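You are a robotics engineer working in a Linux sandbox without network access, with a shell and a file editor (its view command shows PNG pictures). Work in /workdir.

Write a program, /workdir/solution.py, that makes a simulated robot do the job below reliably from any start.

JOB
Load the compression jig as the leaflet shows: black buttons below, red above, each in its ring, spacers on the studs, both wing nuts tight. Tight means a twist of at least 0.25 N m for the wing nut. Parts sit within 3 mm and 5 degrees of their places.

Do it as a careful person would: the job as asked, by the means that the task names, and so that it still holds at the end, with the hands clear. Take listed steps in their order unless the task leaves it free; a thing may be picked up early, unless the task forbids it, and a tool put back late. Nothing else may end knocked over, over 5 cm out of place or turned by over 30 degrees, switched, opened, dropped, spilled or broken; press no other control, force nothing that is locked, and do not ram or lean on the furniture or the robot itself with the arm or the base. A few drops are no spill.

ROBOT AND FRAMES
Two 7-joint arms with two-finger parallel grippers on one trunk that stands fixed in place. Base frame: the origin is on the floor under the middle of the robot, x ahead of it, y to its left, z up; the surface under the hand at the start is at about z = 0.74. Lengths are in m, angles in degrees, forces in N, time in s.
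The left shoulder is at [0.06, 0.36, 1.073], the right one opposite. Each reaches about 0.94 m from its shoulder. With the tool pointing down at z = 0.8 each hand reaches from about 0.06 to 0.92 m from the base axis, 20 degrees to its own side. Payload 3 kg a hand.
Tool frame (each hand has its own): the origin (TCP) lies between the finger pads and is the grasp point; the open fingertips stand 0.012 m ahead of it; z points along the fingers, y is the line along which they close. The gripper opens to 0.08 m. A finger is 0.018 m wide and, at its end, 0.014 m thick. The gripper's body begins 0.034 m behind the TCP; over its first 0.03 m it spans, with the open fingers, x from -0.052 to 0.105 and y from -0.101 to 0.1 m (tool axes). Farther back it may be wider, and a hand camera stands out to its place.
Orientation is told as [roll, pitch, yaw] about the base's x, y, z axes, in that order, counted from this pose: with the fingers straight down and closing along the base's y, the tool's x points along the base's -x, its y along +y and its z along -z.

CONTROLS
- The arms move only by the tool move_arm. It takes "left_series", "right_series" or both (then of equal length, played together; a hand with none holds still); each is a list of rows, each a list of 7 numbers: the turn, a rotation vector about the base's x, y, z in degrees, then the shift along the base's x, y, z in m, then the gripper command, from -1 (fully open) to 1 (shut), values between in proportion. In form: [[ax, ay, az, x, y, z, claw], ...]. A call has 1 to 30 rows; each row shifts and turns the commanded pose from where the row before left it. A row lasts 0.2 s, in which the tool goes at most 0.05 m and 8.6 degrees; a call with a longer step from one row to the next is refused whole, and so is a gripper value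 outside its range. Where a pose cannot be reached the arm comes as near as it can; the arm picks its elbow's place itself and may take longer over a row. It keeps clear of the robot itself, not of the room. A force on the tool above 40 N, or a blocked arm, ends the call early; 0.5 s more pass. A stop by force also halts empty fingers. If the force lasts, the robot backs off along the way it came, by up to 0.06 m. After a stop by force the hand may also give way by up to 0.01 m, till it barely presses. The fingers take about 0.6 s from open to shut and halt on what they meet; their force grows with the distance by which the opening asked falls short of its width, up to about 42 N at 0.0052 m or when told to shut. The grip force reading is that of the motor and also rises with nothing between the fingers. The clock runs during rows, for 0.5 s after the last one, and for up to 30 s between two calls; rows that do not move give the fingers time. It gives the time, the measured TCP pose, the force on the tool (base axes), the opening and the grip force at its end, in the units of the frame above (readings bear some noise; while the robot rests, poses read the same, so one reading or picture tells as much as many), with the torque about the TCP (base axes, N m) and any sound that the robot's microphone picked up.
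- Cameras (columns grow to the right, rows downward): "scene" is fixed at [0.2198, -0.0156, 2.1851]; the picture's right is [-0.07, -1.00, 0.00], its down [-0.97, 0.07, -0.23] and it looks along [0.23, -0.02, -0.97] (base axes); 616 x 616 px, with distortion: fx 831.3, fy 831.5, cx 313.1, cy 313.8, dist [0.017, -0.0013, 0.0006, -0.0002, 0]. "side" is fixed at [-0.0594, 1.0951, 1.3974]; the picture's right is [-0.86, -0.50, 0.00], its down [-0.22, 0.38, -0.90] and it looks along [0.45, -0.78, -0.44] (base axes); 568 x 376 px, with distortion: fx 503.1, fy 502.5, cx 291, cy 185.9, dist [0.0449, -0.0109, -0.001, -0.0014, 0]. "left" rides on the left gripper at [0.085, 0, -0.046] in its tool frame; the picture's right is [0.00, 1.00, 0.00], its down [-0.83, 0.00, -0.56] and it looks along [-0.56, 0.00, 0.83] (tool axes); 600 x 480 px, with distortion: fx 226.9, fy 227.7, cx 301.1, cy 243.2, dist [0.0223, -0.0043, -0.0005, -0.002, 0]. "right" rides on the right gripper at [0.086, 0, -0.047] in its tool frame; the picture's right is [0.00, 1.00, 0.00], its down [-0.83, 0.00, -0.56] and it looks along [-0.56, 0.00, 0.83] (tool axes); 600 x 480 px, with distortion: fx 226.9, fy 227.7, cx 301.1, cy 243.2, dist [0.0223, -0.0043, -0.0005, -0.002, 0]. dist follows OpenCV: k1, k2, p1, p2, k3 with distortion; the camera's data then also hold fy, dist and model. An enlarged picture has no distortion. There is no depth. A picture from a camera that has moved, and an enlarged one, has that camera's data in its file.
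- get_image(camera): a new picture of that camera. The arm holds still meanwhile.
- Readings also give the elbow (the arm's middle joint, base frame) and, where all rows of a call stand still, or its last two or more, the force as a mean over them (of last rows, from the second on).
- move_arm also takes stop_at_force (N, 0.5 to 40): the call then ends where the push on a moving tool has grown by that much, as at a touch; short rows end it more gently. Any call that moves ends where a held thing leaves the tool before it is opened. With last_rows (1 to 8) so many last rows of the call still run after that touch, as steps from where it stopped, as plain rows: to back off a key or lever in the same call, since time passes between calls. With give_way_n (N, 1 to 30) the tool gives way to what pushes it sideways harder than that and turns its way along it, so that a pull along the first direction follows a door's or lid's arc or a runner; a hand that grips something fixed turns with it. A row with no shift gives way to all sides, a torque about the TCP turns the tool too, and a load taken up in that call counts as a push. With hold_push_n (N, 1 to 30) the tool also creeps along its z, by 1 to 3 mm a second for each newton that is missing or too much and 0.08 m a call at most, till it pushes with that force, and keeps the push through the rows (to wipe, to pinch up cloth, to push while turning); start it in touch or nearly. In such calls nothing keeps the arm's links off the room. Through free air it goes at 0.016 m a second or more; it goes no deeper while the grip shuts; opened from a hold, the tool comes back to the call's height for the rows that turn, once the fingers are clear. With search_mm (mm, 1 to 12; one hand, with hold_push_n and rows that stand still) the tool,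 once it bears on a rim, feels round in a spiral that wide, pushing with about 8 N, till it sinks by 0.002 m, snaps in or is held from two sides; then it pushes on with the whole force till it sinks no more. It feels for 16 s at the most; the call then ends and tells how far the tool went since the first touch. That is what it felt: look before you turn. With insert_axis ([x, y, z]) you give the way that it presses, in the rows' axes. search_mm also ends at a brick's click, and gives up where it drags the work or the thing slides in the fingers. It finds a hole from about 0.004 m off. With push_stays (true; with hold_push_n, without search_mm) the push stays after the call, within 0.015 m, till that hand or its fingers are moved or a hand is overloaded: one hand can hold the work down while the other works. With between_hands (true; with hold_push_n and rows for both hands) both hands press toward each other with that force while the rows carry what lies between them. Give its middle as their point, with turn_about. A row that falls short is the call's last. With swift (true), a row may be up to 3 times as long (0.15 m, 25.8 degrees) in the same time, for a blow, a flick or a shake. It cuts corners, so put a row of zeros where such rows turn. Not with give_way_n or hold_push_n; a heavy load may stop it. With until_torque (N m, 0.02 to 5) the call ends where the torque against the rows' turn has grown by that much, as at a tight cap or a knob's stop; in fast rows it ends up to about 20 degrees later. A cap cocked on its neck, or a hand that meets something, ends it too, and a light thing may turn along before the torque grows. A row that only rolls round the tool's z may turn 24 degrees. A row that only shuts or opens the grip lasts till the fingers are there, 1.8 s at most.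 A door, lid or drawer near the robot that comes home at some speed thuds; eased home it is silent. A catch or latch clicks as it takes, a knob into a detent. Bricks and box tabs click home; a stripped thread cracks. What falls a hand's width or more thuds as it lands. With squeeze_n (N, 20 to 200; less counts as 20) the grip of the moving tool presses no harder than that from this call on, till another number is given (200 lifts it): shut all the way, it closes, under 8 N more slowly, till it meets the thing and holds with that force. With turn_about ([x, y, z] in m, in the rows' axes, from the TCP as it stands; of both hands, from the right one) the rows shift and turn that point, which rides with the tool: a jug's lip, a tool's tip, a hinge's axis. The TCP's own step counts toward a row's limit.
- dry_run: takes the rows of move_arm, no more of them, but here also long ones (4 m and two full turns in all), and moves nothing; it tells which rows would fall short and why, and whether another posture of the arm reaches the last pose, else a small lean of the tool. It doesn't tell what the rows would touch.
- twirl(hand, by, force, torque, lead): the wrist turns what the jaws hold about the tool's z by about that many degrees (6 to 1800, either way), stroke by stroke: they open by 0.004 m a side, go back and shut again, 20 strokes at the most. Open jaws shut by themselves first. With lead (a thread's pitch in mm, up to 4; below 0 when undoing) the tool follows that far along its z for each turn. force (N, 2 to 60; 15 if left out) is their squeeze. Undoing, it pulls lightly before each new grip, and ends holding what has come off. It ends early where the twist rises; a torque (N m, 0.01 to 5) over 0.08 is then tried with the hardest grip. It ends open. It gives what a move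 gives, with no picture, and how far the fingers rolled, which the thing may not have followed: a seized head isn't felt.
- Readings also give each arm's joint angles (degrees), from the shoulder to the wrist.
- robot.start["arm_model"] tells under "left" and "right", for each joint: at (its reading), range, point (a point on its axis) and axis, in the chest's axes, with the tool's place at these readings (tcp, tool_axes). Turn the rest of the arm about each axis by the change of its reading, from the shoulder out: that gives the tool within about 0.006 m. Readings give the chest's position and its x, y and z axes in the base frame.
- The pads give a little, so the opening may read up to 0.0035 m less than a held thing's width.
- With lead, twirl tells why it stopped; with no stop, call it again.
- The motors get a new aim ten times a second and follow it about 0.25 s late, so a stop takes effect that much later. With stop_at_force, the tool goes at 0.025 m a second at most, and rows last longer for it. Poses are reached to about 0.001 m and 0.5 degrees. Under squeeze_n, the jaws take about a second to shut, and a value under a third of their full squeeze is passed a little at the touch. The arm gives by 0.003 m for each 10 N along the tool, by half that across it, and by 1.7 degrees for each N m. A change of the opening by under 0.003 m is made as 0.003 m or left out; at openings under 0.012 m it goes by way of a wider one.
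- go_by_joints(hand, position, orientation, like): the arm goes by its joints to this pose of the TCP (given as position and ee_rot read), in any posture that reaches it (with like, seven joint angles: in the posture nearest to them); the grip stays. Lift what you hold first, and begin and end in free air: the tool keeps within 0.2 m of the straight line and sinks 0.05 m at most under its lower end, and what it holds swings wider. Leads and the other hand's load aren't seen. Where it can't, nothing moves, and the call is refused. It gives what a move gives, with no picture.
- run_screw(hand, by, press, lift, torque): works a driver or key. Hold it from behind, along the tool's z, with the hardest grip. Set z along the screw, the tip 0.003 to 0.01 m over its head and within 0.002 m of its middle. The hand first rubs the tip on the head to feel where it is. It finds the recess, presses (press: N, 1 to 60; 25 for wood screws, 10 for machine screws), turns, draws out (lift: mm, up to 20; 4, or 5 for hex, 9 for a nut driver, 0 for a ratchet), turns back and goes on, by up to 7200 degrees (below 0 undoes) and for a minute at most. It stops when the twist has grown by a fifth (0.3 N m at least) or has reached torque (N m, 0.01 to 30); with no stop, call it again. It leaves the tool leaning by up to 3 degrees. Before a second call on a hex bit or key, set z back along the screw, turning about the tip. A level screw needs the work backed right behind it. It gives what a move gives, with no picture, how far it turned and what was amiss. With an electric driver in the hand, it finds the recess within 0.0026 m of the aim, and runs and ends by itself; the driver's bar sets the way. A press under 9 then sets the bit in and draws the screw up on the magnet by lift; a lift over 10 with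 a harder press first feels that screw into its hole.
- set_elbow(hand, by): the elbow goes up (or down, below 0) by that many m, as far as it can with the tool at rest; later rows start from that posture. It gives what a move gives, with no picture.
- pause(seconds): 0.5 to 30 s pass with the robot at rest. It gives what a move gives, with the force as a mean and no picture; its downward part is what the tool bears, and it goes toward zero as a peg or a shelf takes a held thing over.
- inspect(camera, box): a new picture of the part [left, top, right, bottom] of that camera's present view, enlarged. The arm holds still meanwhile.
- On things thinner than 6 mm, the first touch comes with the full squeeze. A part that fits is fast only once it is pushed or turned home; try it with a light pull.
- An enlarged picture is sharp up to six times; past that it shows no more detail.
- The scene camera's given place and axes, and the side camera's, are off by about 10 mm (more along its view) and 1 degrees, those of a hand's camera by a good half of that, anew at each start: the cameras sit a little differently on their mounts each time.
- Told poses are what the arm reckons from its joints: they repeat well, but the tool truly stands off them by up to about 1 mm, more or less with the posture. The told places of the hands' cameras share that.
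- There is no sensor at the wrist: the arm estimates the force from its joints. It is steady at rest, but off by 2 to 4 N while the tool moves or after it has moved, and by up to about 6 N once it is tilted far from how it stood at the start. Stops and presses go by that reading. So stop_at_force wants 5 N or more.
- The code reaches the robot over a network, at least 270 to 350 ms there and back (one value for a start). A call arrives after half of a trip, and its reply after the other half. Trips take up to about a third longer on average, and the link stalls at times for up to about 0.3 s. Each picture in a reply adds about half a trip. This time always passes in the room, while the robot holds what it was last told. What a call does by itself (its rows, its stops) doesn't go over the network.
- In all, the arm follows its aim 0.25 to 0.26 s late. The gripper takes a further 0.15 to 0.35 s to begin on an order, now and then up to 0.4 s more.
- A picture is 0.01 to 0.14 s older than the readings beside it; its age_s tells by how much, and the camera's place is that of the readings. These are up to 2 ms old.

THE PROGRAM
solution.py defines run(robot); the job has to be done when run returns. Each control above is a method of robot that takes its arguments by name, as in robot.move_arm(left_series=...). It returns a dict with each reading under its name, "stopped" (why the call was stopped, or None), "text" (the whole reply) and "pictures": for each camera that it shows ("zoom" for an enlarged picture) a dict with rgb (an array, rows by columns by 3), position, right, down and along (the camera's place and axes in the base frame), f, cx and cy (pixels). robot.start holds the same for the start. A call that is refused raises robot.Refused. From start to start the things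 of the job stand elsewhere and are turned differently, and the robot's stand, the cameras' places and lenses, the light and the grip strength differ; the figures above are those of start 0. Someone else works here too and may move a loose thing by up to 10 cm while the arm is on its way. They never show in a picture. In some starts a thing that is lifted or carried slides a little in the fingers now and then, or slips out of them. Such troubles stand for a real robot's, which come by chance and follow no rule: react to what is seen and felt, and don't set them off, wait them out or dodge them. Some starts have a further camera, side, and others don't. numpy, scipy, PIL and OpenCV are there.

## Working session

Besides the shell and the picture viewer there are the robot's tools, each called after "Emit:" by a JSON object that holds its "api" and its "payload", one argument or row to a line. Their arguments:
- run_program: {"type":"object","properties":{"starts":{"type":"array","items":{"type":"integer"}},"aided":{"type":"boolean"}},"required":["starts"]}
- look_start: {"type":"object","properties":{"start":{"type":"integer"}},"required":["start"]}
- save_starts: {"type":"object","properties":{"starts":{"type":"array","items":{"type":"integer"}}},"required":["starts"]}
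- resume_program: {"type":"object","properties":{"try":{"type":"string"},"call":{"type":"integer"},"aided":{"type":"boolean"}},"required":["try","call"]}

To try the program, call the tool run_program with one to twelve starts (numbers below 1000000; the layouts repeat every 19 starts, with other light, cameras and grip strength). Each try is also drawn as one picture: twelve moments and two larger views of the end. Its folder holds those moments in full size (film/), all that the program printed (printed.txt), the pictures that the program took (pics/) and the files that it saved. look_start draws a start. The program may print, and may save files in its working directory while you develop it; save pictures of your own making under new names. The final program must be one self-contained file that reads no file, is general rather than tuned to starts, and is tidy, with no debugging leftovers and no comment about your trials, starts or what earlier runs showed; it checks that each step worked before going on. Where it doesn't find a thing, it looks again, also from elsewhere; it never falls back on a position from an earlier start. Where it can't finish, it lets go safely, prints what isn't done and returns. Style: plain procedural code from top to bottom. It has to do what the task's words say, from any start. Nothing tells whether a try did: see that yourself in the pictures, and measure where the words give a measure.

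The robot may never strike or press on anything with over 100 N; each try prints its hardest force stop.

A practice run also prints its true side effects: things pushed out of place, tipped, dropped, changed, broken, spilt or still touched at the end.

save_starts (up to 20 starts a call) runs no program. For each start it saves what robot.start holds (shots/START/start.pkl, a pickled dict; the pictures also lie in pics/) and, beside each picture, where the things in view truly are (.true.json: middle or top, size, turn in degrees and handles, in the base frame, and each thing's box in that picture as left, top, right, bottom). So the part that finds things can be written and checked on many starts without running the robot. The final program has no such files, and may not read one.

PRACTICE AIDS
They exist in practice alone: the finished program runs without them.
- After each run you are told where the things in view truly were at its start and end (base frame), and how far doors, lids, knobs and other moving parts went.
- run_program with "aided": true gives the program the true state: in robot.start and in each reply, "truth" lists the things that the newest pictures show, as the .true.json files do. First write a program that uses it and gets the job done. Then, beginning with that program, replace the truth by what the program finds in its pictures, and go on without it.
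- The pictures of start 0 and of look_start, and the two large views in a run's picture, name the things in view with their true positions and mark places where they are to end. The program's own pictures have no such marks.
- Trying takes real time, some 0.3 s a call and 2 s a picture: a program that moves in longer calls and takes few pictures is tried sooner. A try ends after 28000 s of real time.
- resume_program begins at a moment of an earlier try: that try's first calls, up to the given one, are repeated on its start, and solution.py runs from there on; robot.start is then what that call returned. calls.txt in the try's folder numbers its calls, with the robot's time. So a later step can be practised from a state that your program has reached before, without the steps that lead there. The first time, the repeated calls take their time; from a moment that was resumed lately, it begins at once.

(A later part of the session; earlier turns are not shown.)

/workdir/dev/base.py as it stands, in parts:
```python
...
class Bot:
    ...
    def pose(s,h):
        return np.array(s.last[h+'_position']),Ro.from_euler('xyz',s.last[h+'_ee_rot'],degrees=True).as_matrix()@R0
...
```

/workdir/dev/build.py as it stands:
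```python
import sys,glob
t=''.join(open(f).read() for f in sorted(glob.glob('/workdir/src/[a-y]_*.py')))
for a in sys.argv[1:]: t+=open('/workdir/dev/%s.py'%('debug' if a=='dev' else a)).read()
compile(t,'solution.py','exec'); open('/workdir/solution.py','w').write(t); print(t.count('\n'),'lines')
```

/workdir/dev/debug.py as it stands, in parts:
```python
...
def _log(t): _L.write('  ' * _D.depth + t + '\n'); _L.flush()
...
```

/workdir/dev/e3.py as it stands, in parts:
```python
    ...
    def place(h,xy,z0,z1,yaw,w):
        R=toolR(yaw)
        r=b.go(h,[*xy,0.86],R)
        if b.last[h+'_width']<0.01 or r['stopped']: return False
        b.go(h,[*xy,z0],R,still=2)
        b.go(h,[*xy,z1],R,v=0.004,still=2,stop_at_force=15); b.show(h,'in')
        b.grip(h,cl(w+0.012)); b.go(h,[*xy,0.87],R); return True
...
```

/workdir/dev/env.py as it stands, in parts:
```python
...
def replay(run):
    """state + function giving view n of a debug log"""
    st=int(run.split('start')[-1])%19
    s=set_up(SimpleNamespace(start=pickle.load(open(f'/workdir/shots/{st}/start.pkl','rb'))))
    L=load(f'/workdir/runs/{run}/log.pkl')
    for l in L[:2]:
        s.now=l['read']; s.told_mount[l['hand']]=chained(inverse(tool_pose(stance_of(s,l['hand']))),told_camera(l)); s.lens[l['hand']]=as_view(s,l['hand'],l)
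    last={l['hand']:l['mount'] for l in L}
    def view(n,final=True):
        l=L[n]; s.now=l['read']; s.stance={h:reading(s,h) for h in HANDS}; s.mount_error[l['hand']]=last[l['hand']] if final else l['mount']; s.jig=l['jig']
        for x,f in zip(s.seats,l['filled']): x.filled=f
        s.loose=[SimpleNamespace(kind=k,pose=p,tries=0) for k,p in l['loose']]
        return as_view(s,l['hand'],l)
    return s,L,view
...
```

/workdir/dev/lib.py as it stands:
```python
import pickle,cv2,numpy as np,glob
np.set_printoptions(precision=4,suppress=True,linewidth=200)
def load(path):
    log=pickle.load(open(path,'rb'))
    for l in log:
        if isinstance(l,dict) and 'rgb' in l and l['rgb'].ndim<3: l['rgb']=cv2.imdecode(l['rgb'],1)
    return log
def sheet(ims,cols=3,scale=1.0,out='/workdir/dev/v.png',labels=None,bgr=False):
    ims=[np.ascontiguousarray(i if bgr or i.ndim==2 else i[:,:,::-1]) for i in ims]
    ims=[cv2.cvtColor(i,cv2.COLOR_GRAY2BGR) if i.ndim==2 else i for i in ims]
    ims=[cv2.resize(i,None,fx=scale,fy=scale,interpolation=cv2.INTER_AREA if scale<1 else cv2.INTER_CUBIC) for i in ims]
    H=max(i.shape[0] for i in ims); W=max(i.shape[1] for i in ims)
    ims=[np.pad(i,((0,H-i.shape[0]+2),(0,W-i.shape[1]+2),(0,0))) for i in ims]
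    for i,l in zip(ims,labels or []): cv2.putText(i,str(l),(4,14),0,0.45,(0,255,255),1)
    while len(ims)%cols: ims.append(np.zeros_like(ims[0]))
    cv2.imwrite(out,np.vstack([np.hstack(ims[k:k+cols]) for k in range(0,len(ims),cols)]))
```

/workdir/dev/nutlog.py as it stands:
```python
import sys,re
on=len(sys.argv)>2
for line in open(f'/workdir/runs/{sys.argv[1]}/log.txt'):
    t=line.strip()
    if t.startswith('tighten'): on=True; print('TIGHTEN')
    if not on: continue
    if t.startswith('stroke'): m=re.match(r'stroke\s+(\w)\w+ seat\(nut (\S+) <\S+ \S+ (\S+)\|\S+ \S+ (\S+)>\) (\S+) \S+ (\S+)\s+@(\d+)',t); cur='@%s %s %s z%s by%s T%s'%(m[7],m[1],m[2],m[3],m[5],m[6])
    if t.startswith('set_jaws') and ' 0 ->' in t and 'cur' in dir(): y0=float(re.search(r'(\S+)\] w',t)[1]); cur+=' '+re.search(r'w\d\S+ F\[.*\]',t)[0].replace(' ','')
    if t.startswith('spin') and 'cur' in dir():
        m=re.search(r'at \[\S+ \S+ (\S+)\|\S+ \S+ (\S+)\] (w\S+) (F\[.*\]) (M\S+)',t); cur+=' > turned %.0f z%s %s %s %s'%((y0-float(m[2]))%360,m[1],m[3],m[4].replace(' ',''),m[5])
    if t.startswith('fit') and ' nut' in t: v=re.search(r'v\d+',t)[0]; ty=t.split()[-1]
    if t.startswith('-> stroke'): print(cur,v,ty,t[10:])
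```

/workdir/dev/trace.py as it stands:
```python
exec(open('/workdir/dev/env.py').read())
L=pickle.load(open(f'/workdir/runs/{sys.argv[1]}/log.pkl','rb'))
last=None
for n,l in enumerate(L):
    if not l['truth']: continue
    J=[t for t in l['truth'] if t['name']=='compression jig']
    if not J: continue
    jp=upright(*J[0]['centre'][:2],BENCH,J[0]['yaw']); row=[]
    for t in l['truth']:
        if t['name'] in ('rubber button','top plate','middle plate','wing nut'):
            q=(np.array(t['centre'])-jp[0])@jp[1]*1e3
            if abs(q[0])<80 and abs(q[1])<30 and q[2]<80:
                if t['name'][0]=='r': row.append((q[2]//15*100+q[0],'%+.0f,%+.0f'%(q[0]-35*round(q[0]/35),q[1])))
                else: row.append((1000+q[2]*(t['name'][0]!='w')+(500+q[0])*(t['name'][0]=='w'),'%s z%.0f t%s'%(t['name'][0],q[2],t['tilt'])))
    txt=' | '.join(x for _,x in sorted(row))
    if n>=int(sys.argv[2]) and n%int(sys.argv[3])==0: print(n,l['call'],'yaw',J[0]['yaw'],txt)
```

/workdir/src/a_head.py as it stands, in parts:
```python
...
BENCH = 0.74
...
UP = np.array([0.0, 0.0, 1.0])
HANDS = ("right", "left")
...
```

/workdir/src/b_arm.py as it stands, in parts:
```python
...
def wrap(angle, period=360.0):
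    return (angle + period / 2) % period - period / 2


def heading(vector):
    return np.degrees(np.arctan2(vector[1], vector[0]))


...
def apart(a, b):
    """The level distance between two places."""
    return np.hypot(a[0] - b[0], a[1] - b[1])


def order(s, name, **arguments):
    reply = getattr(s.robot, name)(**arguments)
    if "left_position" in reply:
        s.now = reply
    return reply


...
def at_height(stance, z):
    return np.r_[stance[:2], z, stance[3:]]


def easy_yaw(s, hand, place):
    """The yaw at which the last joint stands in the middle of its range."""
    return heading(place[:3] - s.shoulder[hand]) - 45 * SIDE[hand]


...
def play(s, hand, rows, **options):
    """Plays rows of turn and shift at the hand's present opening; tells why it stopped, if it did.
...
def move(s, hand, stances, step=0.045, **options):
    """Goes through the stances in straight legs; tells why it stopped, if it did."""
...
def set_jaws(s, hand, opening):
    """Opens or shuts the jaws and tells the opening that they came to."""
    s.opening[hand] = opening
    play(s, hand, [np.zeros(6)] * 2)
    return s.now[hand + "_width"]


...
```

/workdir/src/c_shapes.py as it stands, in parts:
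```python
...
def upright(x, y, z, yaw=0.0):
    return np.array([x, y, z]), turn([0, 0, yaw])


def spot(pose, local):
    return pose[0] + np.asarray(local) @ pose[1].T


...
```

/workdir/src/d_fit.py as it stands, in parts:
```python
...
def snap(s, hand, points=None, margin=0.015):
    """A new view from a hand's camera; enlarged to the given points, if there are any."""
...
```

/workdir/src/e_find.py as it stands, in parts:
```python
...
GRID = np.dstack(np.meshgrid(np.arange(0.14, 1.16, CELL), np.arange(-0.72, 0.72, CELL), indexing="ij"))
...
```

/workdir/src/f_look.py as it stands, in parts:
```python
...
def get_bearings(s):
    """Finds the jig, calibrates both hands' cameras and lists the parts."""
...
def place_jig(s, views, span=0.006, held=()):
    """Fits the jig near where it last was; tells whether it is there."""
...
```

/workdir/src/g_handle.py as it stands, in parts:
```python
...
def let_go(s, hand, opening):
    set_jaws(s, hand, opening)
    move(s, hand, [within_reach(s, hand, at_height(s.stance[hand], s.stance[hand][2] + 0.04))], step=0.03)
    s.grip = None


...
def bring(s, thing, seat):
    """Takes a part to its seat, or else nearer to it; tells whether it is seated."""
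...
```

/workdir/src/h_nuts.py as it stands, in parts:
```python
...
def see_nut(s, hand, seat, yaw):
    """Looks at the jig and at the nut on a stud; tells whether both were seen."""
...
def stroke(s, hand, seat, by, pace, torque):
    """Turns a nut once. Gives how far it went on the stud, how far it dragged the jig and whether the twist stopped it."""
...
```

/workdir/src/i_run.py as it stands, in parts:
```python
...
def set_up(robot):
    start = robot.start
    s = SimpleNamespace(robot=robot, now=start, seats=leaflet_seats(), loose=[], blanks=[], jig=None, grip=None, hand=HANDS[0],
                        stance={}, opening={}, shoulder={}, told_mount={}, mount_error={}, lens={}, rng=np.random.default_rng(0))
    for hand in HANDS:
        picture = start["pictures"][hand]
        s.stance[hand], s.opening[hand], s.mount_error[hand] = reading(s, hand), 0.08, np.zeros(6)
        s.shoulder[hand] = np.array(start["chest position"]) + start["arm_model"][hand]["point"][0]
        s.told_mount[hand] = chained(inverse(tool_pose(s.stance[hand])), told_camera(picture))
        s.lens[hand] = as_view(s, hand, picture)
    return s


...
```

```bash
cd /workdir; python3 dev/trace.py 016_start1 78 1 | sed -n 1,60p | cut -c1-200; ls start0 start0/pics; cat shots/0/pics/*scene.true.json | head -c 2500
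```

```text
78 236 yaw -1.0 +1,-1 | +1,+1 | +0,-0 | +1,+0 | +0,-0 | m z34 t0
79 237 yaw -1.0 +1,-1 | +1,+1 | +0,-0 | +1,+0 | +0,-0 | m z34 t0
80 243 yaw -1.0 +1,-1 | +1,+1 | +0,-0 | +1,+0 | +0,-0 | m z34 t0
81 247 yaw -1.0 +1,-1 | +1,+1 | +0,-0 | +1,+0 | +0,-0 | m z34 t0
82 249 yaw -1.0 +1,-1 | +1,+1 | +0,-0 | +1,+0 | +0,-0 | m z34 t0
83 250 yaw -1.0 +1,-1 | +1,+1 | +0,-0 | +1,+0 | +0,-0 | m z34 t0
84 256 yaw -1.0 +1,-1 | +1,+1 | +0,-0 | +0,-1 | +1,+0 | +0,-0 | m z34 t0
85 259 yaw -1.0 +1,-1 | +1,+1 | +0,-0 | +0,-1 | +1,+0 | +0,-0 | m z34 t0
86 263 yaw -1.0 +1,-1 | +1,+1 | +0,-0 | +0,-1 | +1,+0 | +0,-0 | m z34 t0
87 265 yaw -1.0 +1,-1 | +1,+1 | +0,-0 | +0,-1 | +1,+0 | +0,-0 | m z34 t0
88 266 yaw -1.0 +1,-1 | +1,+1 | +0,-0 | +0,-1 | +1,+0 | +0,-0 | m z34 t0
89 279 yaw -1.0 +1,+0 | +1,+1 | -0,+1 | -0,+0 | +1,+0 | -0,+1 | m z34 t0
90 283 yaw -1.0 +1,+0 | +1,+1 | -0,+1 | -0,+0 | +1,+0 | -0,+1 | m z34 t0
91 285 yaw -1.0 +1,+0 | +1,+1 | -0,+1 | -0,+0 | +1,+0 | -0,+1 | m z34 t0
92 286 yaw -1.0 +1,+0 | +1,+1 | -0,+1 | -0,+0 | +1,+0 | -0,+1 | m z34 t0
93 294 yaw -1.0 +1,+0 | +1,+1 | -0,+1 | -0,+0 | +1,+0 | -0,+1 | m z34 t0 | t z55 t0
94 297 yaw -1.0 +1,+0 | +1,+1 | -0,+1 | -0,+0 | +1,+0 | -0,+1 | m z34 t0 | t z55 t0
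95 301 yaw -1.0 +1,+0 | +1,+1 | -0,+1 | -0,+0 | +1,+0 | -0,+1 | m z34 t0 | t z55 t0
96 308 yaw -1.0 +1,+0 | +1,+1 | -0,+1 | -0,+0 | +1,+0 | -0,+1 | m z34 t0 | t z55 t0
97 312 yaw -1.0 +1,+0 | +1,+1 | -0,+1 | -0,+0 | +1,+0 | -0,+1 | m z34 t0 | t z55 t0
98 314 yaw -1.0 +1,+0 | +1,+1 | -0,+1 | -0,+0 | +1,+0 | -0,+1 | m z34 t0 | t z55 t0
99 315 yaw -1.0 +1,+0 | +1,+1 | -0,+1 | -0,+0 | +1,+0 | -0,+1 | m z34 t0 | t z55 t0
100 321 yaw -1.0 +1,+0 | +1,+1 | -0,+1 | -0,+0 | +1,+0 | -0,+1 | m z34 t0 | t z55 t0
101 325 yaw -1.0 +1,+0 | +1,+1 | -0,+1 | -0,+0 | +1,+0 | -0,+1 | m z34 t0 | t z55 t0
102 327 yaw -1.0 +1,+0 | +1,+1 | -0,+1 | -0,+0 | +1,+0 | -0,+1 | m z34 t0 | t z55 t0
103 328 yaw -1.0 +1,+0 | +1,+1 | -0,+1 | -0,+0 | +1,+0 | -0,+1 | m z34 t0 | t z55 t0
104 337 yaw -1.0 +1,-1 | +1,+1 | +0,-0 | +0,-1 | +2,-1 | +0,-0 | m z34 t0 | t z55 t0 | w z76 t0
105 345 yaw -1.0 +1,+0 | +1,+1 | -0,+1 | +0,-1 | +2,+0 | +0,-0 | m z34 t0 | t z55 t0 | w z75 t0
106 353 yaw -1.0 +1,-1 | +1,+1 | +0,-0 | +0,-1 | +2,+0 | +0,-0 | m z34 t0 | t z55 t0 | w z75 t0
107 361 yaw -1.0 +2,+0 | +1,+1 | +1,-0 | +1,+0 | +2,+0 | +0,-0 | m z34 t0 | t z55 t0 | w z74 t0
108 369 yaw -1.0 +2,+0 | +2,+1 | +1,-0 | +1,+0 | +2,+0 | +0,-0 | m z34 t0 | t z55 t0 | w z73 t0
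109 377 yaw -1.0 +2,+0 | +2,+1 | +1,-0 | +1,+0 | +2,+0 | +0,-0 | m z34 t0 | t z55 t0 | w z73 t0
110 385 yaw -2.0 +2,-0 | +2,+1 | +1,+0 | +1,-0 | +2,+0 | +1,+0 | m z34 t0 | t z55 t0 | w z72 t0
111 393 yaw -2.0 +2,-0 | +2,+1 | +1,+0 | +1,-0 | +2,+0 | +1,+0 | m z34 t0 | t z55 t0 | w z71 t0
112 401 yaw -2.0 +2,-0 | +2,+1 | +1,+0 | +1,-0 | +2,+0 | +1,+0 | m z34 t0 | t z55 t0 | w z71 t0
113 409 yaw -2.0 +1,-0 | +1,+1 | +0,-1 | -0,-0 | +1,+0 | +0,-1 | m z34 t0 | t z55 t0 | w z70 t0
114 417 yaw -2.0 +1,-0 | +1,+1 | +0,-1 | -0,-0 | +1,+0 | +0,-1 | m z34 t0 | t z55 t0 | w z70 t0
115 420 yaw -2.0 +1,-0 | +1,+1 | +0,-1 | -0,-0 | +1,+0 | +0,-1 | m z34 t0 | t z55 t0 | w z70 t0
116 424 yaw -2.0 +1,-0 | +1,+1 | +0,-1 | -0,-0 | +1,+0 | +0,-1 | m z34 t0 | t z55 t0 | w z70 t0
117 426 yaw -2.0 +1,-0 | +1,+1 | +0,-1 | -0,-0 | +1,+0 | +0,-1 | m z34 t0 | t z55 t0 | w z70 t0
118 427 yaw -2.0 +1,-0 | +1,+1 | +0,-1 | -0,-0 | +1,+0 | +0,-1 | m z34 t0 | t z55 t0 | w z70 t0
119 434 yaw -2.0 +1,-0 | +1,+1 | +0,+0 | -0,-0 | +1,+0 | +0,-1 | m z34 t0 | t z55 t0 | w z76 t0 | w z70 t0
120 442 yaw -2.0 +1,-0 | +1,+1 | +0,+0 | -0,-0 | +1,+0 | +0,-1 | m z34 t0 | t z55 t0 | w z76 t0 | w z70 t0
121 450 yaw -2.0 +1,-0 | +1,+1 | +0,+0 | -0,-0 | +1,+0 | +0,-1 | m z34 t0 | t z55 t0 | w z75 t0 | w z70 t0
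122 458 yaw -2.0 +1,-0 | +1,+0 | +0,-1 | -0,-0 | +2,-1 | +0,-1 | m z34 t0 | t z55 t0 | w z74 t0 | w z70 t0
123 466 yaw -2.0 +1,-0 | +1,+0 | +0,-1 | -0,-0 | +2,-1 | +0,-1 | m z34 t0 | t z55 t0 | w z74 t0 | w z70 t0
124 474 yaw -2.0 +1,-0 | +1,+1 | +0,+0 | -0,-0 | +1,+0 | +0,+0 | m z34 t0 | t z55 t0 | w z73 t0 | w z70 t0
125 482 yaw -2.0 +1,-0 | +1,+1 | +0,+0 | -0,-0 | +1,+0 | +0,+0 | m z34 t0 | t z55 t0 | w z73 t0 | w z70 t0
126 490 yaw -2.0 +1,-0 | +1,+1 | +0,+0 | -0,-0 | +1,+0 | +0,+0 | m z34 t0 | t z55 t0 | w z72 t0 | w z70 t0
127 498 yaw -2.0 +1,-0 | +1,+1 | +0,+0 | -0,-0 | +1,+0 | +0,+0 | m z34 t0 | t z55 t0 | w z71 t0 | w z70 t0
128 506 yaw -2.0 +2,-0 | +2,+1 | +1,+0 | +1,-0 | +2,+0 | +1,+0 | m z34 t0 | t z55 t0 | w z71 t0 | w z70 t0
129 509 yaw -2.0 +2,-0 | +2,+1 | +1,+0 | +1,-0 | +2,+0 | +1,+0 | m z34 t0 | t z55 t0 | w z71 t0 | w z70 t0
130 517 yaw -2.0 +1,-0 | +1,+1 | +0,+0 | -0,-0 | +1,+0 | +0,+0 | m z34 t0 | t z55 t0 | w z71 t0 | w z69 t0
131 519 yaw -2.0 +1,-0 | +1,+1 | +0,+0 | -0,-0 | +1,+0 | +0,+0 | m z34 t0 | t z55 t0 | w z71 t0 | w z69 t0
132 527 yaw -2.0 +2,-0 | +2,+1 | +1,+0 | +1,-0 | +2,+0 | +1,+0 | m z34 t0 | t z55 t0 | w z71 t0 | w z69 t0
133 529 yaw -2.0 +2,-0 | +2,+1 | +1,+0 | +1,-0 | +2,+0 | +1,+0 | m z34 t0 | t z55 t0 | w z71 t0 | w z69 t0
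134 537 yaw -2.0 +2,-0 | +2,+1 | +1,-1 | +1,-0 | +2,+0 | +1,-1 | m z34 t0 | t z55 t0 | w z71 t0 | w z69 t0
135 539 yaw -2.0 +2,-0 | +2,+1 | +1,-1 | +1,-0 | +2,+0 | +1,-1 | m z34 t0 | t z55 t0 | w z71 t0 | w z69 t0
136 547 yaw -2.0 +1,-0 | +1,+1 | +0,-1 | +0,-1 | -0,-0 | +1,+0 | m z34 t0 | t z55 t0 | w z70 t0 | w z69 t0
137 549 yaw -2.0 +1,-0 | +1,+1 | +0,-1 | +0,-1 | -0,-0 | +1,+0 | m z34 t0 | t z55 t0 | w z70 t0 | w z69 t0
start0:
pics

start0/pics:
000_left.json
000_left.png
000_right.json
000_right.png
000_scene.json
000_scene.png
000_side.json
000_side.png
{"time_s": 0.0, "things": [{"name": "compression jig", "centre": [0.568, 0.0, 0.776], "size": [0.18, 0.07, 0.073], "yaw": -90.0, "tilt": 0, "foot_top_z": [0.74, 0.813], "box": [223, 286, 326, 333]}, {"name": "spacer ring", "centre": [0.652, 0.491, 0.745], "size": [0.022, 0.022, 0.009], "yaw": -90.0, "tilt": 0, "foot_top_z": [0.74, 0.749]}, {"name": "spacer ring", "centre": [0.471, 0.454, 0.745], "size": [0.022, 0.022, 0.009], "yaw": 112.0, "tilt": 0, "foot_top_z": [0.74, 0.749]}, {"name": "rubber button", "centre": [0.476, -0.139, 0.746], "size": [0.029, 0.029, 0.012], "yaw": 69.0, "tilt": 0, "foot_top_z": [0.74, 0.752], "box": [348, 346, 365, 363]}, {"name": "rubber button", "centre": [0.443, 0.035, 0.746], "size": [0.029, 0.029, 0.012], "yaw": 162.0, "tilt": 0, "foot_top_z": [0.74, 0.752], "box": [251, 373, 268, 390]}, {"name": "rubber button", "centre": [0.564, -0.408, 0.746], "size": [0.029, 0.029, 0.012], "yaw": -111.0, "tilt": 0, "foot_top_z": [0.74, 0.752], "box": [492, 287, 509, 304]}, {"name": "middle plate", "centre": [0.554, 0.252, 0.758], "size": [0.166, 0.048, 0.008], "yaw": -108.0, "tilt": 0, "foot_top_z": [0.754, 0.762], "box": [93, 305, 181, 351]}, {"name": "spacer ring", "centre": [0.436, 0.317, 0.745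], "size": [0.022, 0.022, 0.009], "yaw": -177.0, "tilt": 0, "foot_top_z": [0.74, 0.749], "box": [91, 391, 105, 404]}, {"name": "spacer ring", "centre": [0.698, 0.102, 0.745], "size": [0.022, 0.022, 0.009], "yaw": -150.0, "tilt": 0, "foot_top_z": [0.74, 0.749], "box": [207, 239, 220, 252]}, {"name": "rubber button", "centre": [0.705, 0.053, 0.746], "size": [0.029, 0.029, 0.012], "yaw": 174.0, "tilt": 0, "foot_top_z": [0.74, 0.752], "box": [232, 231, 248, 248]}, {"name": "rubber button", "centre": [0.624, -0.404, 0.746], "size": [0.029, 0.029, 0.012], "yaw": 157.0, "tilt": 0, "foot_top_z": [0.74, 0.752], "box": [485, 256, 503, 272]}, {"name": "rubber button", "centre": [0.653, -0.019, 0.746], "size": [0.029, 0.029, 0.012], "yaw": 79.0, "tilt": 0, "foot_top_z": [0.74, 0.752], "box": [274, 256, 290, 273]}, {"name": "top plate", "centre": [0.63, 0.228, 0.758], "size": [0.166, 0.048, 0.008], "yaw": -108.0, "tilt": 0, "foot_top_z": [0.754, 0.762], "box": [101, 261, 193, 308]}, {"name": "wing nut", "centre": [0.481, -0.205, 0.75], "size": [0.042, 0.018, 0.021], "yaw": -50.0, "tilt": 0, "foot_top_z": [0.74, 0.761]}, {"name": "wing nut", "centre": [0.655, -0.102, 0.75], "size": [0.042, 0.018, 0.021], "yaw": 50.0, "tilt": 0, "foot_top_z": [0.74, 0.761], 
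```

```bash
cd /workdir; cat > dev/nuttruth.py <<'EOF'
exec(open('/workdir/dev/env.py').read())
L=pickle.load(open(f'/workdir/runs/{sys.argv[1]}/log.pkl','rb'))
for n,l in enumerate(L):
    if not l['truth'] or not int(sys.argv[2])<=n<int(sys.argv[3]): continue
    J=[t for t in l['truth'] if t['name']=='compression jig']
    if not J: continue
    jp=upright(*J[0]['centre'][:2],BENCH,J[0]['yaw']); row=[];b=[]
    for t in l['truth']:
        q=(np.array(t['centre'])-jp[0])@jp[1]*1e3
        if t['name']=='wing nut': row.append((q[0],'x%+.0f z%.0f yaw%+5.0f'%(q[0],q[2],t['yaw']-J[0]['yaw'])))
        if t['name']=='rubber button': b.append((q[2]//15*100+q[0],'%+.0f,%+.0f'%(q[0]-35*round(q[0]/35),q[1])))
    print(n,l['call'],'t%.0f'%l['read']['clock'],'jig',J[0]['yaw'],' | '.join(x for _,x in sorted(row)),' '.join(x for _,x in sorted(b)))
EOF
python3 dev/nuttruth.py 016_start1 136 172; python3 - <<'EOF'
import pickle
L=pickle.load(open('/workdir/runs/016_start1/log.pkl','rb'))
print(L[150]['truth'][-3:])
EOF
```

```text
136 547 t1149 jig -2.0 x-67 z70 yaw  +24 | x+66 z69 yaw -102 +1,-0 +1,+1 +0,-1 +0,-1 -0,-0 +1,+0
137 549 t1152 jig -2.0 x-67 z70 yaw  +24 | x+66 z69 yaw -102 +1,-0 +1,+1 +0,-1 +0,-1 -0,-0 +1,+0
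138 557 t1169 jig -2.0 x-67 z70 yaw  +24 | x+67 z69 yaw +176 +1,-0 +1,+1 +0,+0 +0,+0 -0,-0 +1,+0
139 559 t1171 jig -2.0 x-67 z70 yaw  +24 | x+67 z69 yaw +176 +1,-0 +1,+1 +0,+0 +0,+0 -0,-0 +1,+0
140 567 t1186 jig -2.0 x-67 z70 yaw  -61 | x+67 z69 yaw +176 +1,-0 +1,+1 +0,-1 +0,+0 +0,-1 +1,+0
141 569 t1189 jig -2.0 x-67 z70 yaw  -61 | x+67 z69 yaw +176 +1,-0 +1,+1 +0,-1 +0,+0 +0,-1 +1,+0
142 577 t1204 jig -2.0 x-67 z70 yaw  -61 | x+67 z69 yaw  +98 +1,-0 +1,+1 +0,-1 +1,+0 +0,+0 -0,-0
143 579 t1208 jig -2.0 x-67 z70 yaw  -61 | x+67 z69 yaw  +98 +1,-0 +1,+1 +0,-1 +1,+0 +0,+0 -0,-0
144 587 t1230 jig -2.0 x-67 z70 yaw -142 | x+67 z69 yaw +104 +1,-0 +1,+1 +0,-1 +1,-1 +1,+0 +0,+0
145 589 t1233 jig -2.0 x-67 z70 yaw -142 | x+67 z69 yaw +104 +1,-0 +1,+1 +0,-1 +1,-1 +1,+0 +0,+0
146 597 t1247 jig -2.0 x-67 z70 yaw -140 | x+67 z69 yaw  +98 +1,-0 +1,+1 +0,-1 +2,-1 +1,+0 +0,+0
147 605 t1262 jig -2.0 x-67 z70 yaw -133 | x+67 z69 yaw  +86 +1,-0 +1,+1 +0,-1 +3,-1 +1,+0 +0,+0
148 607 t1266 jig -2.0 x-67 z70 yaw -133 | x+67 z69 yaw  +86 +1,-0 +1,+1 +0,-1 +3,-1 +1,+0 +0,+0
149 615 t1284 jig -2.0 x-67 z69 yaw +156 | x+67 z69 yaw  +89 +1,-0 +1,+1 +0,+0 +5,-1 +2,+1 -1,+0
150 617 t1287 jig -2.0 x-67 z69 yaw +156 | x+67 z69 yaw  +89 +1,-0 +1,+1 +0,+0 +5,-1 +2,+1 -1,+0
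151 625 t1301 jig -2.0 x-67 z70 yaw +159 | x+67 z69 yaw  +88 +1,-0 +1,+1 +0,+0 +6,-2 +2,+1 -1,+0
152 633 t1320 jig -2.0 x-67 z70 yaw +165 | x+67 z69 yaw  +77 +2,+1 +1,+1 +0,-1 +8,-3 +2,+1 -1,+0
153 635 t1324 jig -2.0 x-67 z70 yaw +165 | x+67 z69 yaw  +77 +2,+1 +1,+1 +0,-1 +8,-3 +2,+1 -1,+0
154 643 t1336 jig -2.0 x-67 z70 yaw +163 | x+67 z69 yaw  +80 +2,+1 +1,+1 +0,-1 +8,-3 +2,+0 -1,+0
155 651 t1350 jig -2.0 x-67 z69 yaw +149 | x+67 z69 yaw  +84 +1,+1 +1,+2 +0,-1 +8,-4 +2,+0 -1,+0
156 653 t1353 jig -2.0 x-67 z69 yaw +149 | x+67 z69 yaw  +84 +1,+1 +1,+2 +0,-1 +8,-4 +2,+0 -1,+0
157 661 t1372 jig -2.0 x-67 z69 yaw +153 | x+67 z69 yaw  +83 +2,+1 +1,+2 +0,-1 +8,-4 +2,+0 -1,+0
158 669 t1386 jig -3.0 x-67 z70 yaw +159 | x+67 z69 yaw  +64 +2,+1 +1,+2 +0,-0 +8,-4 +2,+1 -2,+1
159 671 t1389 jig -3.0 x-67 z70 yaw +159 | x+67 z69 yaw  +64 +2,+1 +1,+2 +0,-0 +8,-4 +2,+1 -2,+1
160 679 t1402 jig -3.0 x-67 z70 yaw +160 | x+67 z69 yaw  +65 +2,+1 +1,+2 +0,-0 +8,-4 +2,+1 -2,+1
161 687 t1416 jig -3.0 x-67 z69 yaw +147 | x+67 z69 yaw  +68 +2,+1 +1,+3 +0,-0 +8,-3 +2,+1 -2,+1
162 689 t1419 jig -3.0 x-67 z69 yaw +147 | x+67 z69 yaw  +68 +2,+1 +1,+3 +0,-0 +8,-3 +2,+1 -2,+1
163 697 t1434 jig -3.0 x-67 z70 yaw +154 | x+67 z69 yaw  +68 +2,+2 +1,+3 +0,-0 +8,-2 +2,+1 -2,+1
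164 705 t1447 jig -4.0 x-67 z70 yaw +159 | x+67 z69 yaw  +63 +2,+2 +1,+3 +0,-1 +8,-3 +2,+1 -3,+0
165 707 t1450 jig -4.0 x-67 z70 yaw +159 | x+67 z69 yaw  +63 +2,+2 +1,+3 +0,-1 +8,-3 +2,+1 -3,+0
166 715 t1463 jig -5.0 x-67 z70 yaw +158 | x+67 z69 yaw  +67 +2,+1 +1,+3 +0,+0 +8,-3 +2,+1 -3,+1
167 723 t1478 jig -5.0 x-67 z69 yaw +144 | x+67 z69 yaw  +70 +2,+2 +1,+3 +0,+0 +8,-4 +2,+1 -3,+1
168 725 t1480 jig -5.0 x-67 z69 yaw +144 | x+67 z69 yaw  +70 +2,+2 +1,+3 +0,+0 +8,-4 +2,+1 -3,+1
169 733 t1495 jig -5.0 x-67 z69 yaw +151 | x+67 z69 yaw  +65 +2,+2 +1,+3 +0,-1 +8,-4 +2,+0 -3,-0
170 741 t1508 jig -6.0 x-67 z70 yaw +162 | x+67 z69 yaw  +52 +2,+4 +1,+4 +0,-0 +8,-6 +2,+1 -4,+0
171 743 t1511 jig -6.0 x-67 z70 yaw +162 | x+67 z69 yaw  +52 +2,+4 +1,+4 +0,-0 +8,-6 +2,+1 -4,+0
[{'name': 'wing nut', 'centre': [0.578, 0.038, 0.809], 'size': [0.042, 0.018, 0.021], 'yaw': 154.0, 'tilt': 0, 'foot_top_z': [0.799, 0.82]}, {'name': 'wing nut', 'centre': [0.712, 0.034, 0.809], 'size': [0.042, 0.018, 0.021], 'yaw': 87.0, 'tilt': 0, 'foot_top_z': [0.798, 0.819]}, {'name': 'plate rest', 'centre': [0.806, 0.2, 0.747], 'size': [0.102, 0.15, 0.014], 'yaw': -106.0, 'tilt': 0, 'foot_top_z': [0.74, 0.754]}]
```

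```bash
cd /workdir; cat > dev/probe.py <<'EOF'


def tell(s, hand, tag):
    r = order(s, "get_image", camera=hand)
    T = r.get("truth") or []
    J = [t for t in T if t["name"] == "compression jig"]
    N = [t for t in T if t["name"] == "wing nut" and t["centre"][2] > 0.77]
    B = [t for t in T if t["name"] == "rubber button" and t["centre"][2] > 0.76]
    _log("TELL %s t%.0f yaw%.1f w%.1f F%s M%s jig%s nuts %s" % (tag, s.now["clock"], s.now[hand + "_ee_rot"][2], s.now[hand + "_width"] * 1e3, s.now[hand + "_ft_force"], s.now[hand + "_moment"],
         J[0]["yaw"] if J else None, [(t["centre"][2], t["yaw"]) for t in N]))


def probe(s, hand, seat, steps, by, offset=0):
    see_nut(s, hand, seat, easy_yaw(s, hand, s.jig[0]) + 45)
    axis = spot(s.jig, np.r_[seat.place[:2], max(seat.filled[0][2], seat.place[2] + 0.001)])
    easy = easy_yaw(s, hand, axis)
    wrist = wrap(heading(seat.filled[1][:, 0]) + heading(s.jig[1][:, 0]) + offset - easy - 20, 180) + 20
    stance = np.r_[axis + 0.0145 * UP, 0, 0, easy + wrist]
    s.opening[hand] = 0.032
    move(s, hand, [at_height(stance, BENCH + 0.105)]); move(s, hand, [stance], stop_at_force=10)
    play(s, hand, [np.zeros(6)] * 3); tell(s, hand, "open")
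    set_jaws(s, hand, 0.0); tell(s, hand, "shut")
    for k in range(steps):
        play(s, hand, [np.r_[0, 0, -by, 0, 0, 0]] + [np.zeros(6)] * 3); tell(s, hand, "step%d" % k)
    order(s, "pause", seconds=5); tell(s, hand, "held")
    set_jaws(s, hand, 0.032); tell(s, hand, "opened")
    order(s, "pause", seconds=15); tell(s, hand, "waited")
    let_go(s, hand, 0.032)
EOF
cat > dev/exp1.py <<'EOF'


def run(robot):
    s = set_up(robot)
    get_bearings(s)
    seat = s.seats[-1]
    for _ in range(6):
        thing = min([t for t in s.loose if t.kind == "nut"], key=lambda part: apart(part.pose[0], spot(s.jig, seat.place)))
        if bring(s, thing, seat): break
    hand = s.hand
    seat.filled = upright(*seat.place[:2], seat.place[2] + 0.006)
    seat.place[2] = 0.04
    see_nut(s, hand, seat, easy_yaw(s, hand, s.jig[0]) + 45)
    for k in range(30):
        r = stroke(s, hand, seat, 180, 20, 0.7)
        if r is None or r[2] or r[0] < 120: break
    probe(s, hand, seat, 12, 4)
    probe(s, hand, seat, 12, 4)
    probe(s, hand, seat, 14, -4)
EOF
python3 dev/build.py probe exp1 dev
```

```text
1399 lines
```

Emit:
{"api": "run_program", "payload": {
  "starts": [0],
  "aided": true
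}}

```text
start 0: the program ran to its end; ended at 556 s after 275 calls; force stops 0; side effects: none; picture: runs/017_start0/film.png
truly, at the start (base frame, m): compression jig middle [0.568, 0.0, 0.776], turned -90.0 degrees; spacer ring middle [0.652, 0.491, 0.745], turned -90.0 degrees; spacer ring middle [0.471, 0.454, 0.745], turned 112.0 degrees; rubber button middle [0.476, -0.139, 0.746], turned 69.0 degrees; rubber button middle [0.443, 0.035, 0.746], turned 162.0 degrees; rubber button middle [0.564, -0.408, 0.746], turned -111.0 degrees; middle plate middle [0.554, 0.252, 0.758], turned -108.0 degrees; spacer ring middle [0.436, 0.317, 0.745], turned -177.0 degrees; spacer ring middle [0.698, 0.102, 0.745], turned -150.0 degrees; rubber button middle [0.705, 0.053, 0.746], turned 174.0 degrees; rubber button middle [0.624, -0.404, 0.746], turned 157.0 degrees; rubber button middle [0.653, -0.019, 0.746], turned 79.0 degrees; top plate middle [0.63, 0.228, 0.758], turned -108.0 degrees; wing nut middle [0.481, -0.205, 0.75], turned -50.0 degrees; wing nut middle [0.655, -0.102, 0.75], turned 50.0 degrees; plate rest middle [0.592, 0.24, 0.747], turned -108.0 degrees
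truly, at the end (base frame, m): compression jig middle [0.552, -0.001, 0.776], turned -111.0 degrees; spacer ring middle [0.652, 0.491, 0.745], turned -90.0 degrees; spacer ring middle [0.471, 0.454, 0.745], turned 112.0 degrees; rubber button middle [0.476, -0.139, 0.746], turned 69.0 degrees; rubber button middle [0.443, 0.035, 0.746], turned 162.0 degrees; rubber button middle [0.564, -0.408, 0.746], turned -111.0 degrees; middle plate middle [0.554, 0.252, 0.758], turned -108.0 degrees; spacer ring middle [0.436, 0.317, 0.745], turned -177.0 degrees; spacer ring middle [0.698, 0.102, 0.745], turned -150.0 degrees; rubber button middle [0.705, 0.053, 0.746], turned 174.0 degrees; rubber button middle [0.624, -0.404, 0.746], turned 157.0 degrees; rubber button middle [0.653, -0.019, 0.746], turned 79.0 degrees; top plate middle [0.63, 0.228, 0.758], turned -108.0 degrees; wing nut middle [0.481, -0.205, 0.75], turned -50.0 degrees; wing nut middle [0.577, 0.061, 0.81], turned -171.0 degrees; plate rest middle [0.592, 0.24, 0.747], turned -108.0 degrees
```

```bash
cd /workdir; python3 dev/nutlog.py 017_start0 all | cut -c1-160; grep TELL runs/017_start0/log.txt | cut -c1-150
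```

```text
@47 r 66 z65.8 by180 T0.7 w16.3F[-0.7,0.9,1.8] > turned 180 z819.7 w15.9 F[-2.8,0.7,-0.5] M-0.02 v21 177.0 (174 0.0833 False)
@55 r 66 z64.6 by180 T0.7 w16.3F[-0.9,1.3,2.0] > turned 180 z818.3 w16.0 F[-4.3,0.4,1.4] M0.01 v22 3.0 (173 0.377 False)
@63 r 66 z64.0 by180 T0.7 w16.3F[-0.7,1.9,1.0] > turned 180 z818.0 w15.9 F[-2.8,2.1,0.1] M0.19 v23 -171.0 (174 0.394 False)
@71 r 66 z63.4 by180 T0.7 w16.3F[-1.9,0.2,0.7] > turned 180 z817.1 w16.0 F[-3.6,1.7,0.3] M0.0 v24 15.0 (173 0.63 False)
@79 r 66 z62.7 by180 T0.7 w16.4F[-0.6,1.5,2.2] > turned 180 z816.4 w16.0 F[-4.9,2.2,-0.3] M0.0 v25 -159.0 (173 0.406 False)
@87 r 66 z62.1 by180 T0.7 w16.4F[-0.6,2.7,2.4] > turned 180 z816.2 w15.9 F[-0.8,6.1,0.3] M-0.05 v26 28.0 (173 0.149 False)
@95 r 66 z61.6 by180 T0.7 w16.3F[-1.2,3.0,1.2] > turned 180 z815.4 w15.9 F[-1.5,-1.0,1.3] M0.1 v27 -145.0 (173 0.0498 False)
@103 r 66 z60.9 by180 T0.7 w16.3F[-1.7,-0.4,-1.0] > turned 181 z814.7 w16.0 F[-3.2,-0.9,0.5] M0.04 v28 41.0 (173 0.176 False)
@111 r 66 z60.3 by180 T0.7 w16.4F[-1.1,1.0,0.8] > turned 180 z814.0 w15.9 F[-1.4,3.1,1.7] M0.13 v29 -133.0 (172 0.304 False)
@119 r 66 z60.0 by180 T0.7 w16.4F[0.4,1.5,1.6] > turned 180 z814.1 w15.9 F[0.0,4.5,1.7] M0.05 v30 55.0 (176 0.197 False)
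@127 r 66 z59.6 by180 T0.7 w16.0F[1.6,3.0,-0.2] > turned 180 z813.5 w15.9 F[0.1,2.2,0.4] M0.12 v31 -122.0 (174 0.11 False)
@135 r 66 z58.8 by180 T0.7 w16.1F[-2.9,1.7,1.4] > turned 57 z813.2 w16.0 F[-3.5,-0.5,1.6] M0.18 v31 -122.0 None
TELL open t347 yaw57.7 w31.9 F[-0.5, 0.7, 0.7] M[0.14, -0.11, 0.26] jig-111.0 nuts [(0.81, -171.0)]
TELL shut t349 yaw57.7 w0.0 F[-0.2, 1.0, 0.2] M[0.1, -0.08, 0.25] jig-111.0 nuts [(0.81, -171.0)]
TELL step0 t352 yaw54.2 w0.0 F[-0.6, 0.5, -2.2] M[0.09, -0.12, 0.13] jig-111.0 nuts [(0.81, -171.0)]
TELL step1 t354 yaw50.1 w0.0 F[0.3, -0.2, -0.7] M[0.15, 0.0, 0.09] jig-111.0 nuts [(0.81, -171.0)]
TELL step2 t356 yaw45.9 w0.0 F[1.2, -0.5, 1.1] M[0.19, -0.14, 0.01] jig-111.0 nuts [(0.81, -171.0)]
TELL step3 t358 yaw42.1 w0.0 F[0.4, 1.0, 2.4] M[0.11, -0.13, 0.12] jig-111.0 nuts [(0.81, -171.0)]
TELL step4 t360 yaw37.9 w0.0 F[0.1, -0.2, -0.8] M[0.32, -0.24, 0.04] jig-111.0 nuts [(0.81, -171.0)]
TELL step5 t363 yaw33.9 w0.0 F[-2.4, 0.4, -0.9] M[0.28, -0.4, 0.05] jig-111.0 nuts [(0.81, -171.0)]
TELL step6 t365 yaw29.8 w0.0 F[-1.4, 0.2, -0.2] M[0.21, -0.23, -0.05] jig-111.0 nuts [(0.81, -171.0)]
TELL step7 t368 yaw25.9 w0.0 F[0.2, -1.4, 0.0] M[0.31, -0.12, 0.02] jig-111.0 nuts [(0.81, -171.0)]
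TELL step8 t370 yaw22.0 w0.0 F[-1.0, -0.5, -0.7] M[0.22, -0.28, 0.03] jig-111.0 nuts [(0.81, -171.0)]
TELL step9 t372 yaw18.0 w0.0 F[-0.5, -0.5, -0.5] M[0.28, -0.13, -0.03] jig-111.0 nuts [(0.81, -171.0)]
TELL step10 t375 yaw14.2 w0.0 F[-0.4, 0.1, -0.2] M[0.25, -0.16, 0.02] jig-111.0 nuts [(0.81, -171.0)]
TELL step11 t377 yaw10.1 w0.0 F[-1.6, -0.2, 0.5] M[0.22, -0.25, 0.05] jig-111.0 nuts [(0.81, -171.0)]
TELL held t383 yaw10.2 w0.0 F[-1.6, -0.2, 0.5] M[0.22, -0.26, 0.05] jig-111.0 nuts [(0.81, -171.0)]
TELL opened t386 yaw10.2 w32.0 F[-1.7, -0.2, 0.5] M[0.22, -0.27, 0.06] jig-111.0 nuts [(0.81, -171.0)]
TELL waited t402 yaw10.2 w32.0 F[-1.6, -0.2, 0.5] M[0.23, -0.27, 0.08] jig-111.0 nuts [(0.81, -171.0)]
TELL open t420 yaw57.6 w32.0 F[-0.1, 0.5, 2.2] M[0.23, -0.1, 0.21] jig-111.0 nuts [(0.81, -171.0)]
TELL shut t422 yaw57.6 w0.0 F[-0.3, 0.4, 1.1] M[0.18, -0.1, 0.18] jig-111.0 nuts [(0.81, -171.0)]
TELL step0 t425 yaw54.1 w0.0 F[-0.6, 0.3, 1.2] M[0.15, -0.07, 0.13] jig-111.0 nuts [(0.81, -171.0)]
TELL step1 t427 yaw49.9 w0.0 F[-0.6, 0.7, 1.2] M[0.14, -0.05, 0.09] jig-111.0 nuts [(0.81, -171.0)]
TELL step2 t429 yaw45.8 w0.0 F[0.6, -0.1, 3.0] M[0.3, -0.07, 0.2] jig-111.0 nuts [(0.81, -171.0)]
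TELL step3 t432 yaw41.9 w0.0 F[-1.0, -1.1, -0.1] M[0.36, -0.24, 0.16] jig-111.0 nuts [(0.81, -171.0)]
TELL step4 t434 yaw38.0 w0.0 F[0.0, -1.0, 1.6] M[0.21, -0.11, 0.14] jig-111.0 nuts [(0.81, -171.0)]
TELL step5 t436 yaw33.8 w0.0 F[-1.6, -0.8, 0.3] M[0.3, -0.35, 0.09] jig-111.0 nuts [(0.81, -171.0)]
TELL step6 t439 yaw29.7 w0.0 F[-2.0, 0.0, 0.3] M[0.14, -0.38, 0.28] jig-111.0 nuts [(0.81, -171.0)]
TELL step7 t441 yaw25.8 w0.0 F[-1.6, 1.6, -1.1] M[-0.05, -0.32, 0.26] jig-111.0 nuts [(0.81, -171.0)]
TELL step8 t443 yaw21.9 w0.0 F[-1.8, 1.9, -0.8] M[-0.04, -0.15, 0.2] jig-111.0 nuts [(0.81, -171.0)]
TELL step9 t445 yaw17.8 w0.0 F[-0.1, 0.9, -1.2] M[0.16, -0.01, 0.28] jig-111.0 nuts [(0.81, -171.0)]
TELL step10 t448 yaw13.7 w0.0 F[-0.5, 0.4, -0.8] M[0.18, 0.03, 0.26] jig-111.0 nuts [(0.81, -171.0)]
TELL step11 t450 yaw9.9 w0.0 F[-0.5, 0.1, 0.1] M[0.18, -0.03, 0.09] jig-111.0 nuts [(0.81, -171.0)]
TELL held t456 yaw9.9 w0.0 F[-0.5, 0.1, 0.0] M[0.18, -0.03, 0.08] jig-111.0 nuts [(0.81, -171.0)]
TELL opened t459 yaw9.9 w32.0 F[-0.5, 0.1, 0.1] M[0.18, -0.02, 0.07] jig-111.0 nuts [(0.81, -171.0)]
TELL waited t475 yaw9.9 w32.0 F[-0.4, 0.2, 0.2] M[0.18, -0.02, 0.06] jig-111.0 nuts [(0.81, -171.0)]
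TELL open t493 yaw57.8 w32.0 F[-0.5, 1.0, 0.1] M[0.04, -0.07, 0.21] jig-111.0 nuts [(0.81, -171.0)]
TELL shut t495 yaw57.8 w0.0 F[-0.5, 1.3, -0.4] M[-0.01, -0.1, 0.21] jig-111.0 nuts [(0.81, -171.0)]
TELL step0 t497 yaw62.0 w0.0 F[-1.4, 1.9, 0.0] M[0.1, -0.27, 0.2] jig-111.0 nuts [(0.81, -171.0)]
TELL step1 t500 yaw65.9 w0.0 F[-0.8, 1.7, 0.9] M[0.04, -0.2, 0.0] jig-111.0 nuts [(0.81, -171.0)]
TELL step2 t502 yaw69.9 w0.0 F[-0.4, 0.1, 1.8] M[0.11, -0.33, 0.1] jig-111.0 nuts [(0.81, -171.0)]
TELL step3 t504 yaw73.8 w0.0 F[0.4, 0.4, 2.1] M[0.22, -0.08, 0.22] jig-111.0 nuts [(0.81, -171.0)]
TELL step4 t506 yaw77.9 w0.0 F[0.3, 1.6, 1.5] M[0.09, -0.02, 0.09] jig-111.0 nuts [(0.81, -171.0)]
TELL step5 t509 yaw82.0 w0.0 F[-0.5, 1.6, 3.0] M[0.09, -0.22, 0.18] jig-111.0 nuts [(0.81, -171.0)]
TELL step6 t511 yaw85.9 w0.0 F[-2.0, 0.1, 1.5] M[0.16, -0.27, 0.11] jig-111.0 nuts [(0.81, -171.0)]
TELL step7 t513 yaw89.9 w0.0 F[-1.9, 0.9, 0.1] M[0.1, -0.25, 0.15] jig-111.0 nuts [(0.81, -171.0)]
TELL step8 t515 yaw93.8 w0.0 F[-0.3, 1.6, 0.5] M[0.07, -0.23, 0.15] jig-111.0 nuts [(0.81, -171.0)]
TELL step9 t518 yaw97.9 w0.0 F[-0.2, 1.0, 0.2] M[-0.03, -0.18, 0.22] jig-111.0 nuts [(0.81, -171.0)]
TELL step10 t520 yaw101.8 w0.0 F[-0.6, 0.9, 0.3] M[0.06, -0.15, 0.15] jig-111.0 nuts [(0.81, -171.0)]
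TELL step11 t523 yaw105.8 w0.0 F[-1.0, -0.6, 0.8] M[0.17, -0.16, 0.17] jig-111.0 nuts [(0.81, -171.0)]
TELL step12 t525 yaw109.9 w0.0 F[-0.6, 0.3, 0.2] M[0.05, -0.02, 0.14] jig-111.0 nuts [(0.81, -171.0)]
TELL step13 t527 yaw113.7 w0.0 F[-1.5, -0.9, -0.7] M[0.24, -0.1, 0.14] jig-111.0 nuts [(0.81, -171.0)]
TELL held t534 yaw113.7 w0.0 F[-1.5, -0.9, -0.8] M[0.24, -0.09, 0.14] jig-111.0 nuts [(0.81, -171.0)]
TELL opened t536 yaw113.7 w32.0 F[-1.4, -0.8, -0.7] M[0.24, -0.09, 0.14] jig-111.0 nuts [(0.81, -171.0)]
TELL waited t552 yaw113.7 w32.0 F[-1.4, -0.8, -0.8] M[0.23, -0.1, 0.12] jig-111.0 nuts [(0.81, -171.0)]
```

```bash
cd /workdir; cat > dev/mkresume.py <<'EOF'
"""python3 dev/mkresume.py RUN CALL -> dev/resume.py (state of the last view at or before CALL)"""
import sys,pickle,base64,zlib,os,numpy as np
run,call=sys.argv[1],int(sys.argv[2])
L=pickle.load(open(f'/workdir/runs/{run}/log.pkl','rb')); st=pickle.load(open(f'/workdir/shots/{int(run.split("start")[-1])%19}/start.pkl','rb'))
l=[x for x in L if x['call']<=call][-1]
tl=lambda p: None if p is None else (p[0].tolist(),p[1].tolist())
d=dict(mount={x['hand']:x['mount'].tolist() for x in L},jig=tl(l['jig']),filled=[tl(p) for p in l['filled']],loose=[(k,tl(p)) for k,p in l['loose']],hand=l['hand'],
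       arm={h:{'point':np.array(st['arm_model'][h]['point']).tolist()} for h in ('left','right')})
open('/workdir/dev/resume.py','w').write('''

_fresh_set_up, _saved = set_up, %r
def set_up(robot):
    start = dict(robot.start, arm_model=_saved['arm'])
    start['chest position'] = [0, 0, 1.0731]
    start['pictures'] = {h: robot.get_image(camera=h)['pictures'][h] for h in HANDS}
    s = _fresh_set_up(SimpleNamespace(start=start)); s.robot = robot
    pose = lambda p: p and (np.array(p[0]), np.array(p[1]))
    s.mount_error = {h: np.array(m) for h, m in _saved['mount'].items()}
    s.jig, s.hand = pose(_saved['jig']), _saved['hand']
    for seat, f in zip(s.seats, _saved['filled']): seat.filled = pose(f)
    s.loose = [SimpleNamespace(kind=k, pose=pose(p), tries=0) for k, p in _saved['loose']]
    s.opening = {h: max(start[h + '_width'], 0.03) for h in HANDS}
    s.clutter, s.bare = np.zeros((0, 3)), np.zeros(GRID.shape[:2])
    return s
''' % d)
print('view',L.index(l) if 0 else [i for i,x in enumerate(L) if x is l],'call',l['call'])
EOF
sed -n 130,140p runs/017_start0/calls.txt | cut -c1-150; python3 dev/mkresume.py 017_start0 135
cat > dev/exp1.py <<'EOF'


def run(robot):
    s = set_up(robot)
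    seat, hand = s.seats[-1], s.hand
    seat.place[2] = 0.04
    probe(s, hand, seat, 16, 3)
    place_jig(s, [snap(s, hand)], 0.02)
    probe(s, hand, seat, 10, 3)
    place_jig(s, [snap(s, hand)], 0.02)
    probe(s, hand, seat, 14, -3)
EOF
python3 dev/build.py resume probe exp1 dev
```

```text
130 304.4 s move_arm
131 307.1 s move_arm
132 309.2 s move_arm
133 310.7 s move_arm
134 312.2 s move_arm
135 312.6 s inspect
136 314.4 s move_arm
137 316.8 s move_arm
138 318.5 s move_arm
139 320.2 s move_arm
140 322.3 s move_arm
view [31] call 135
1407 lines
```

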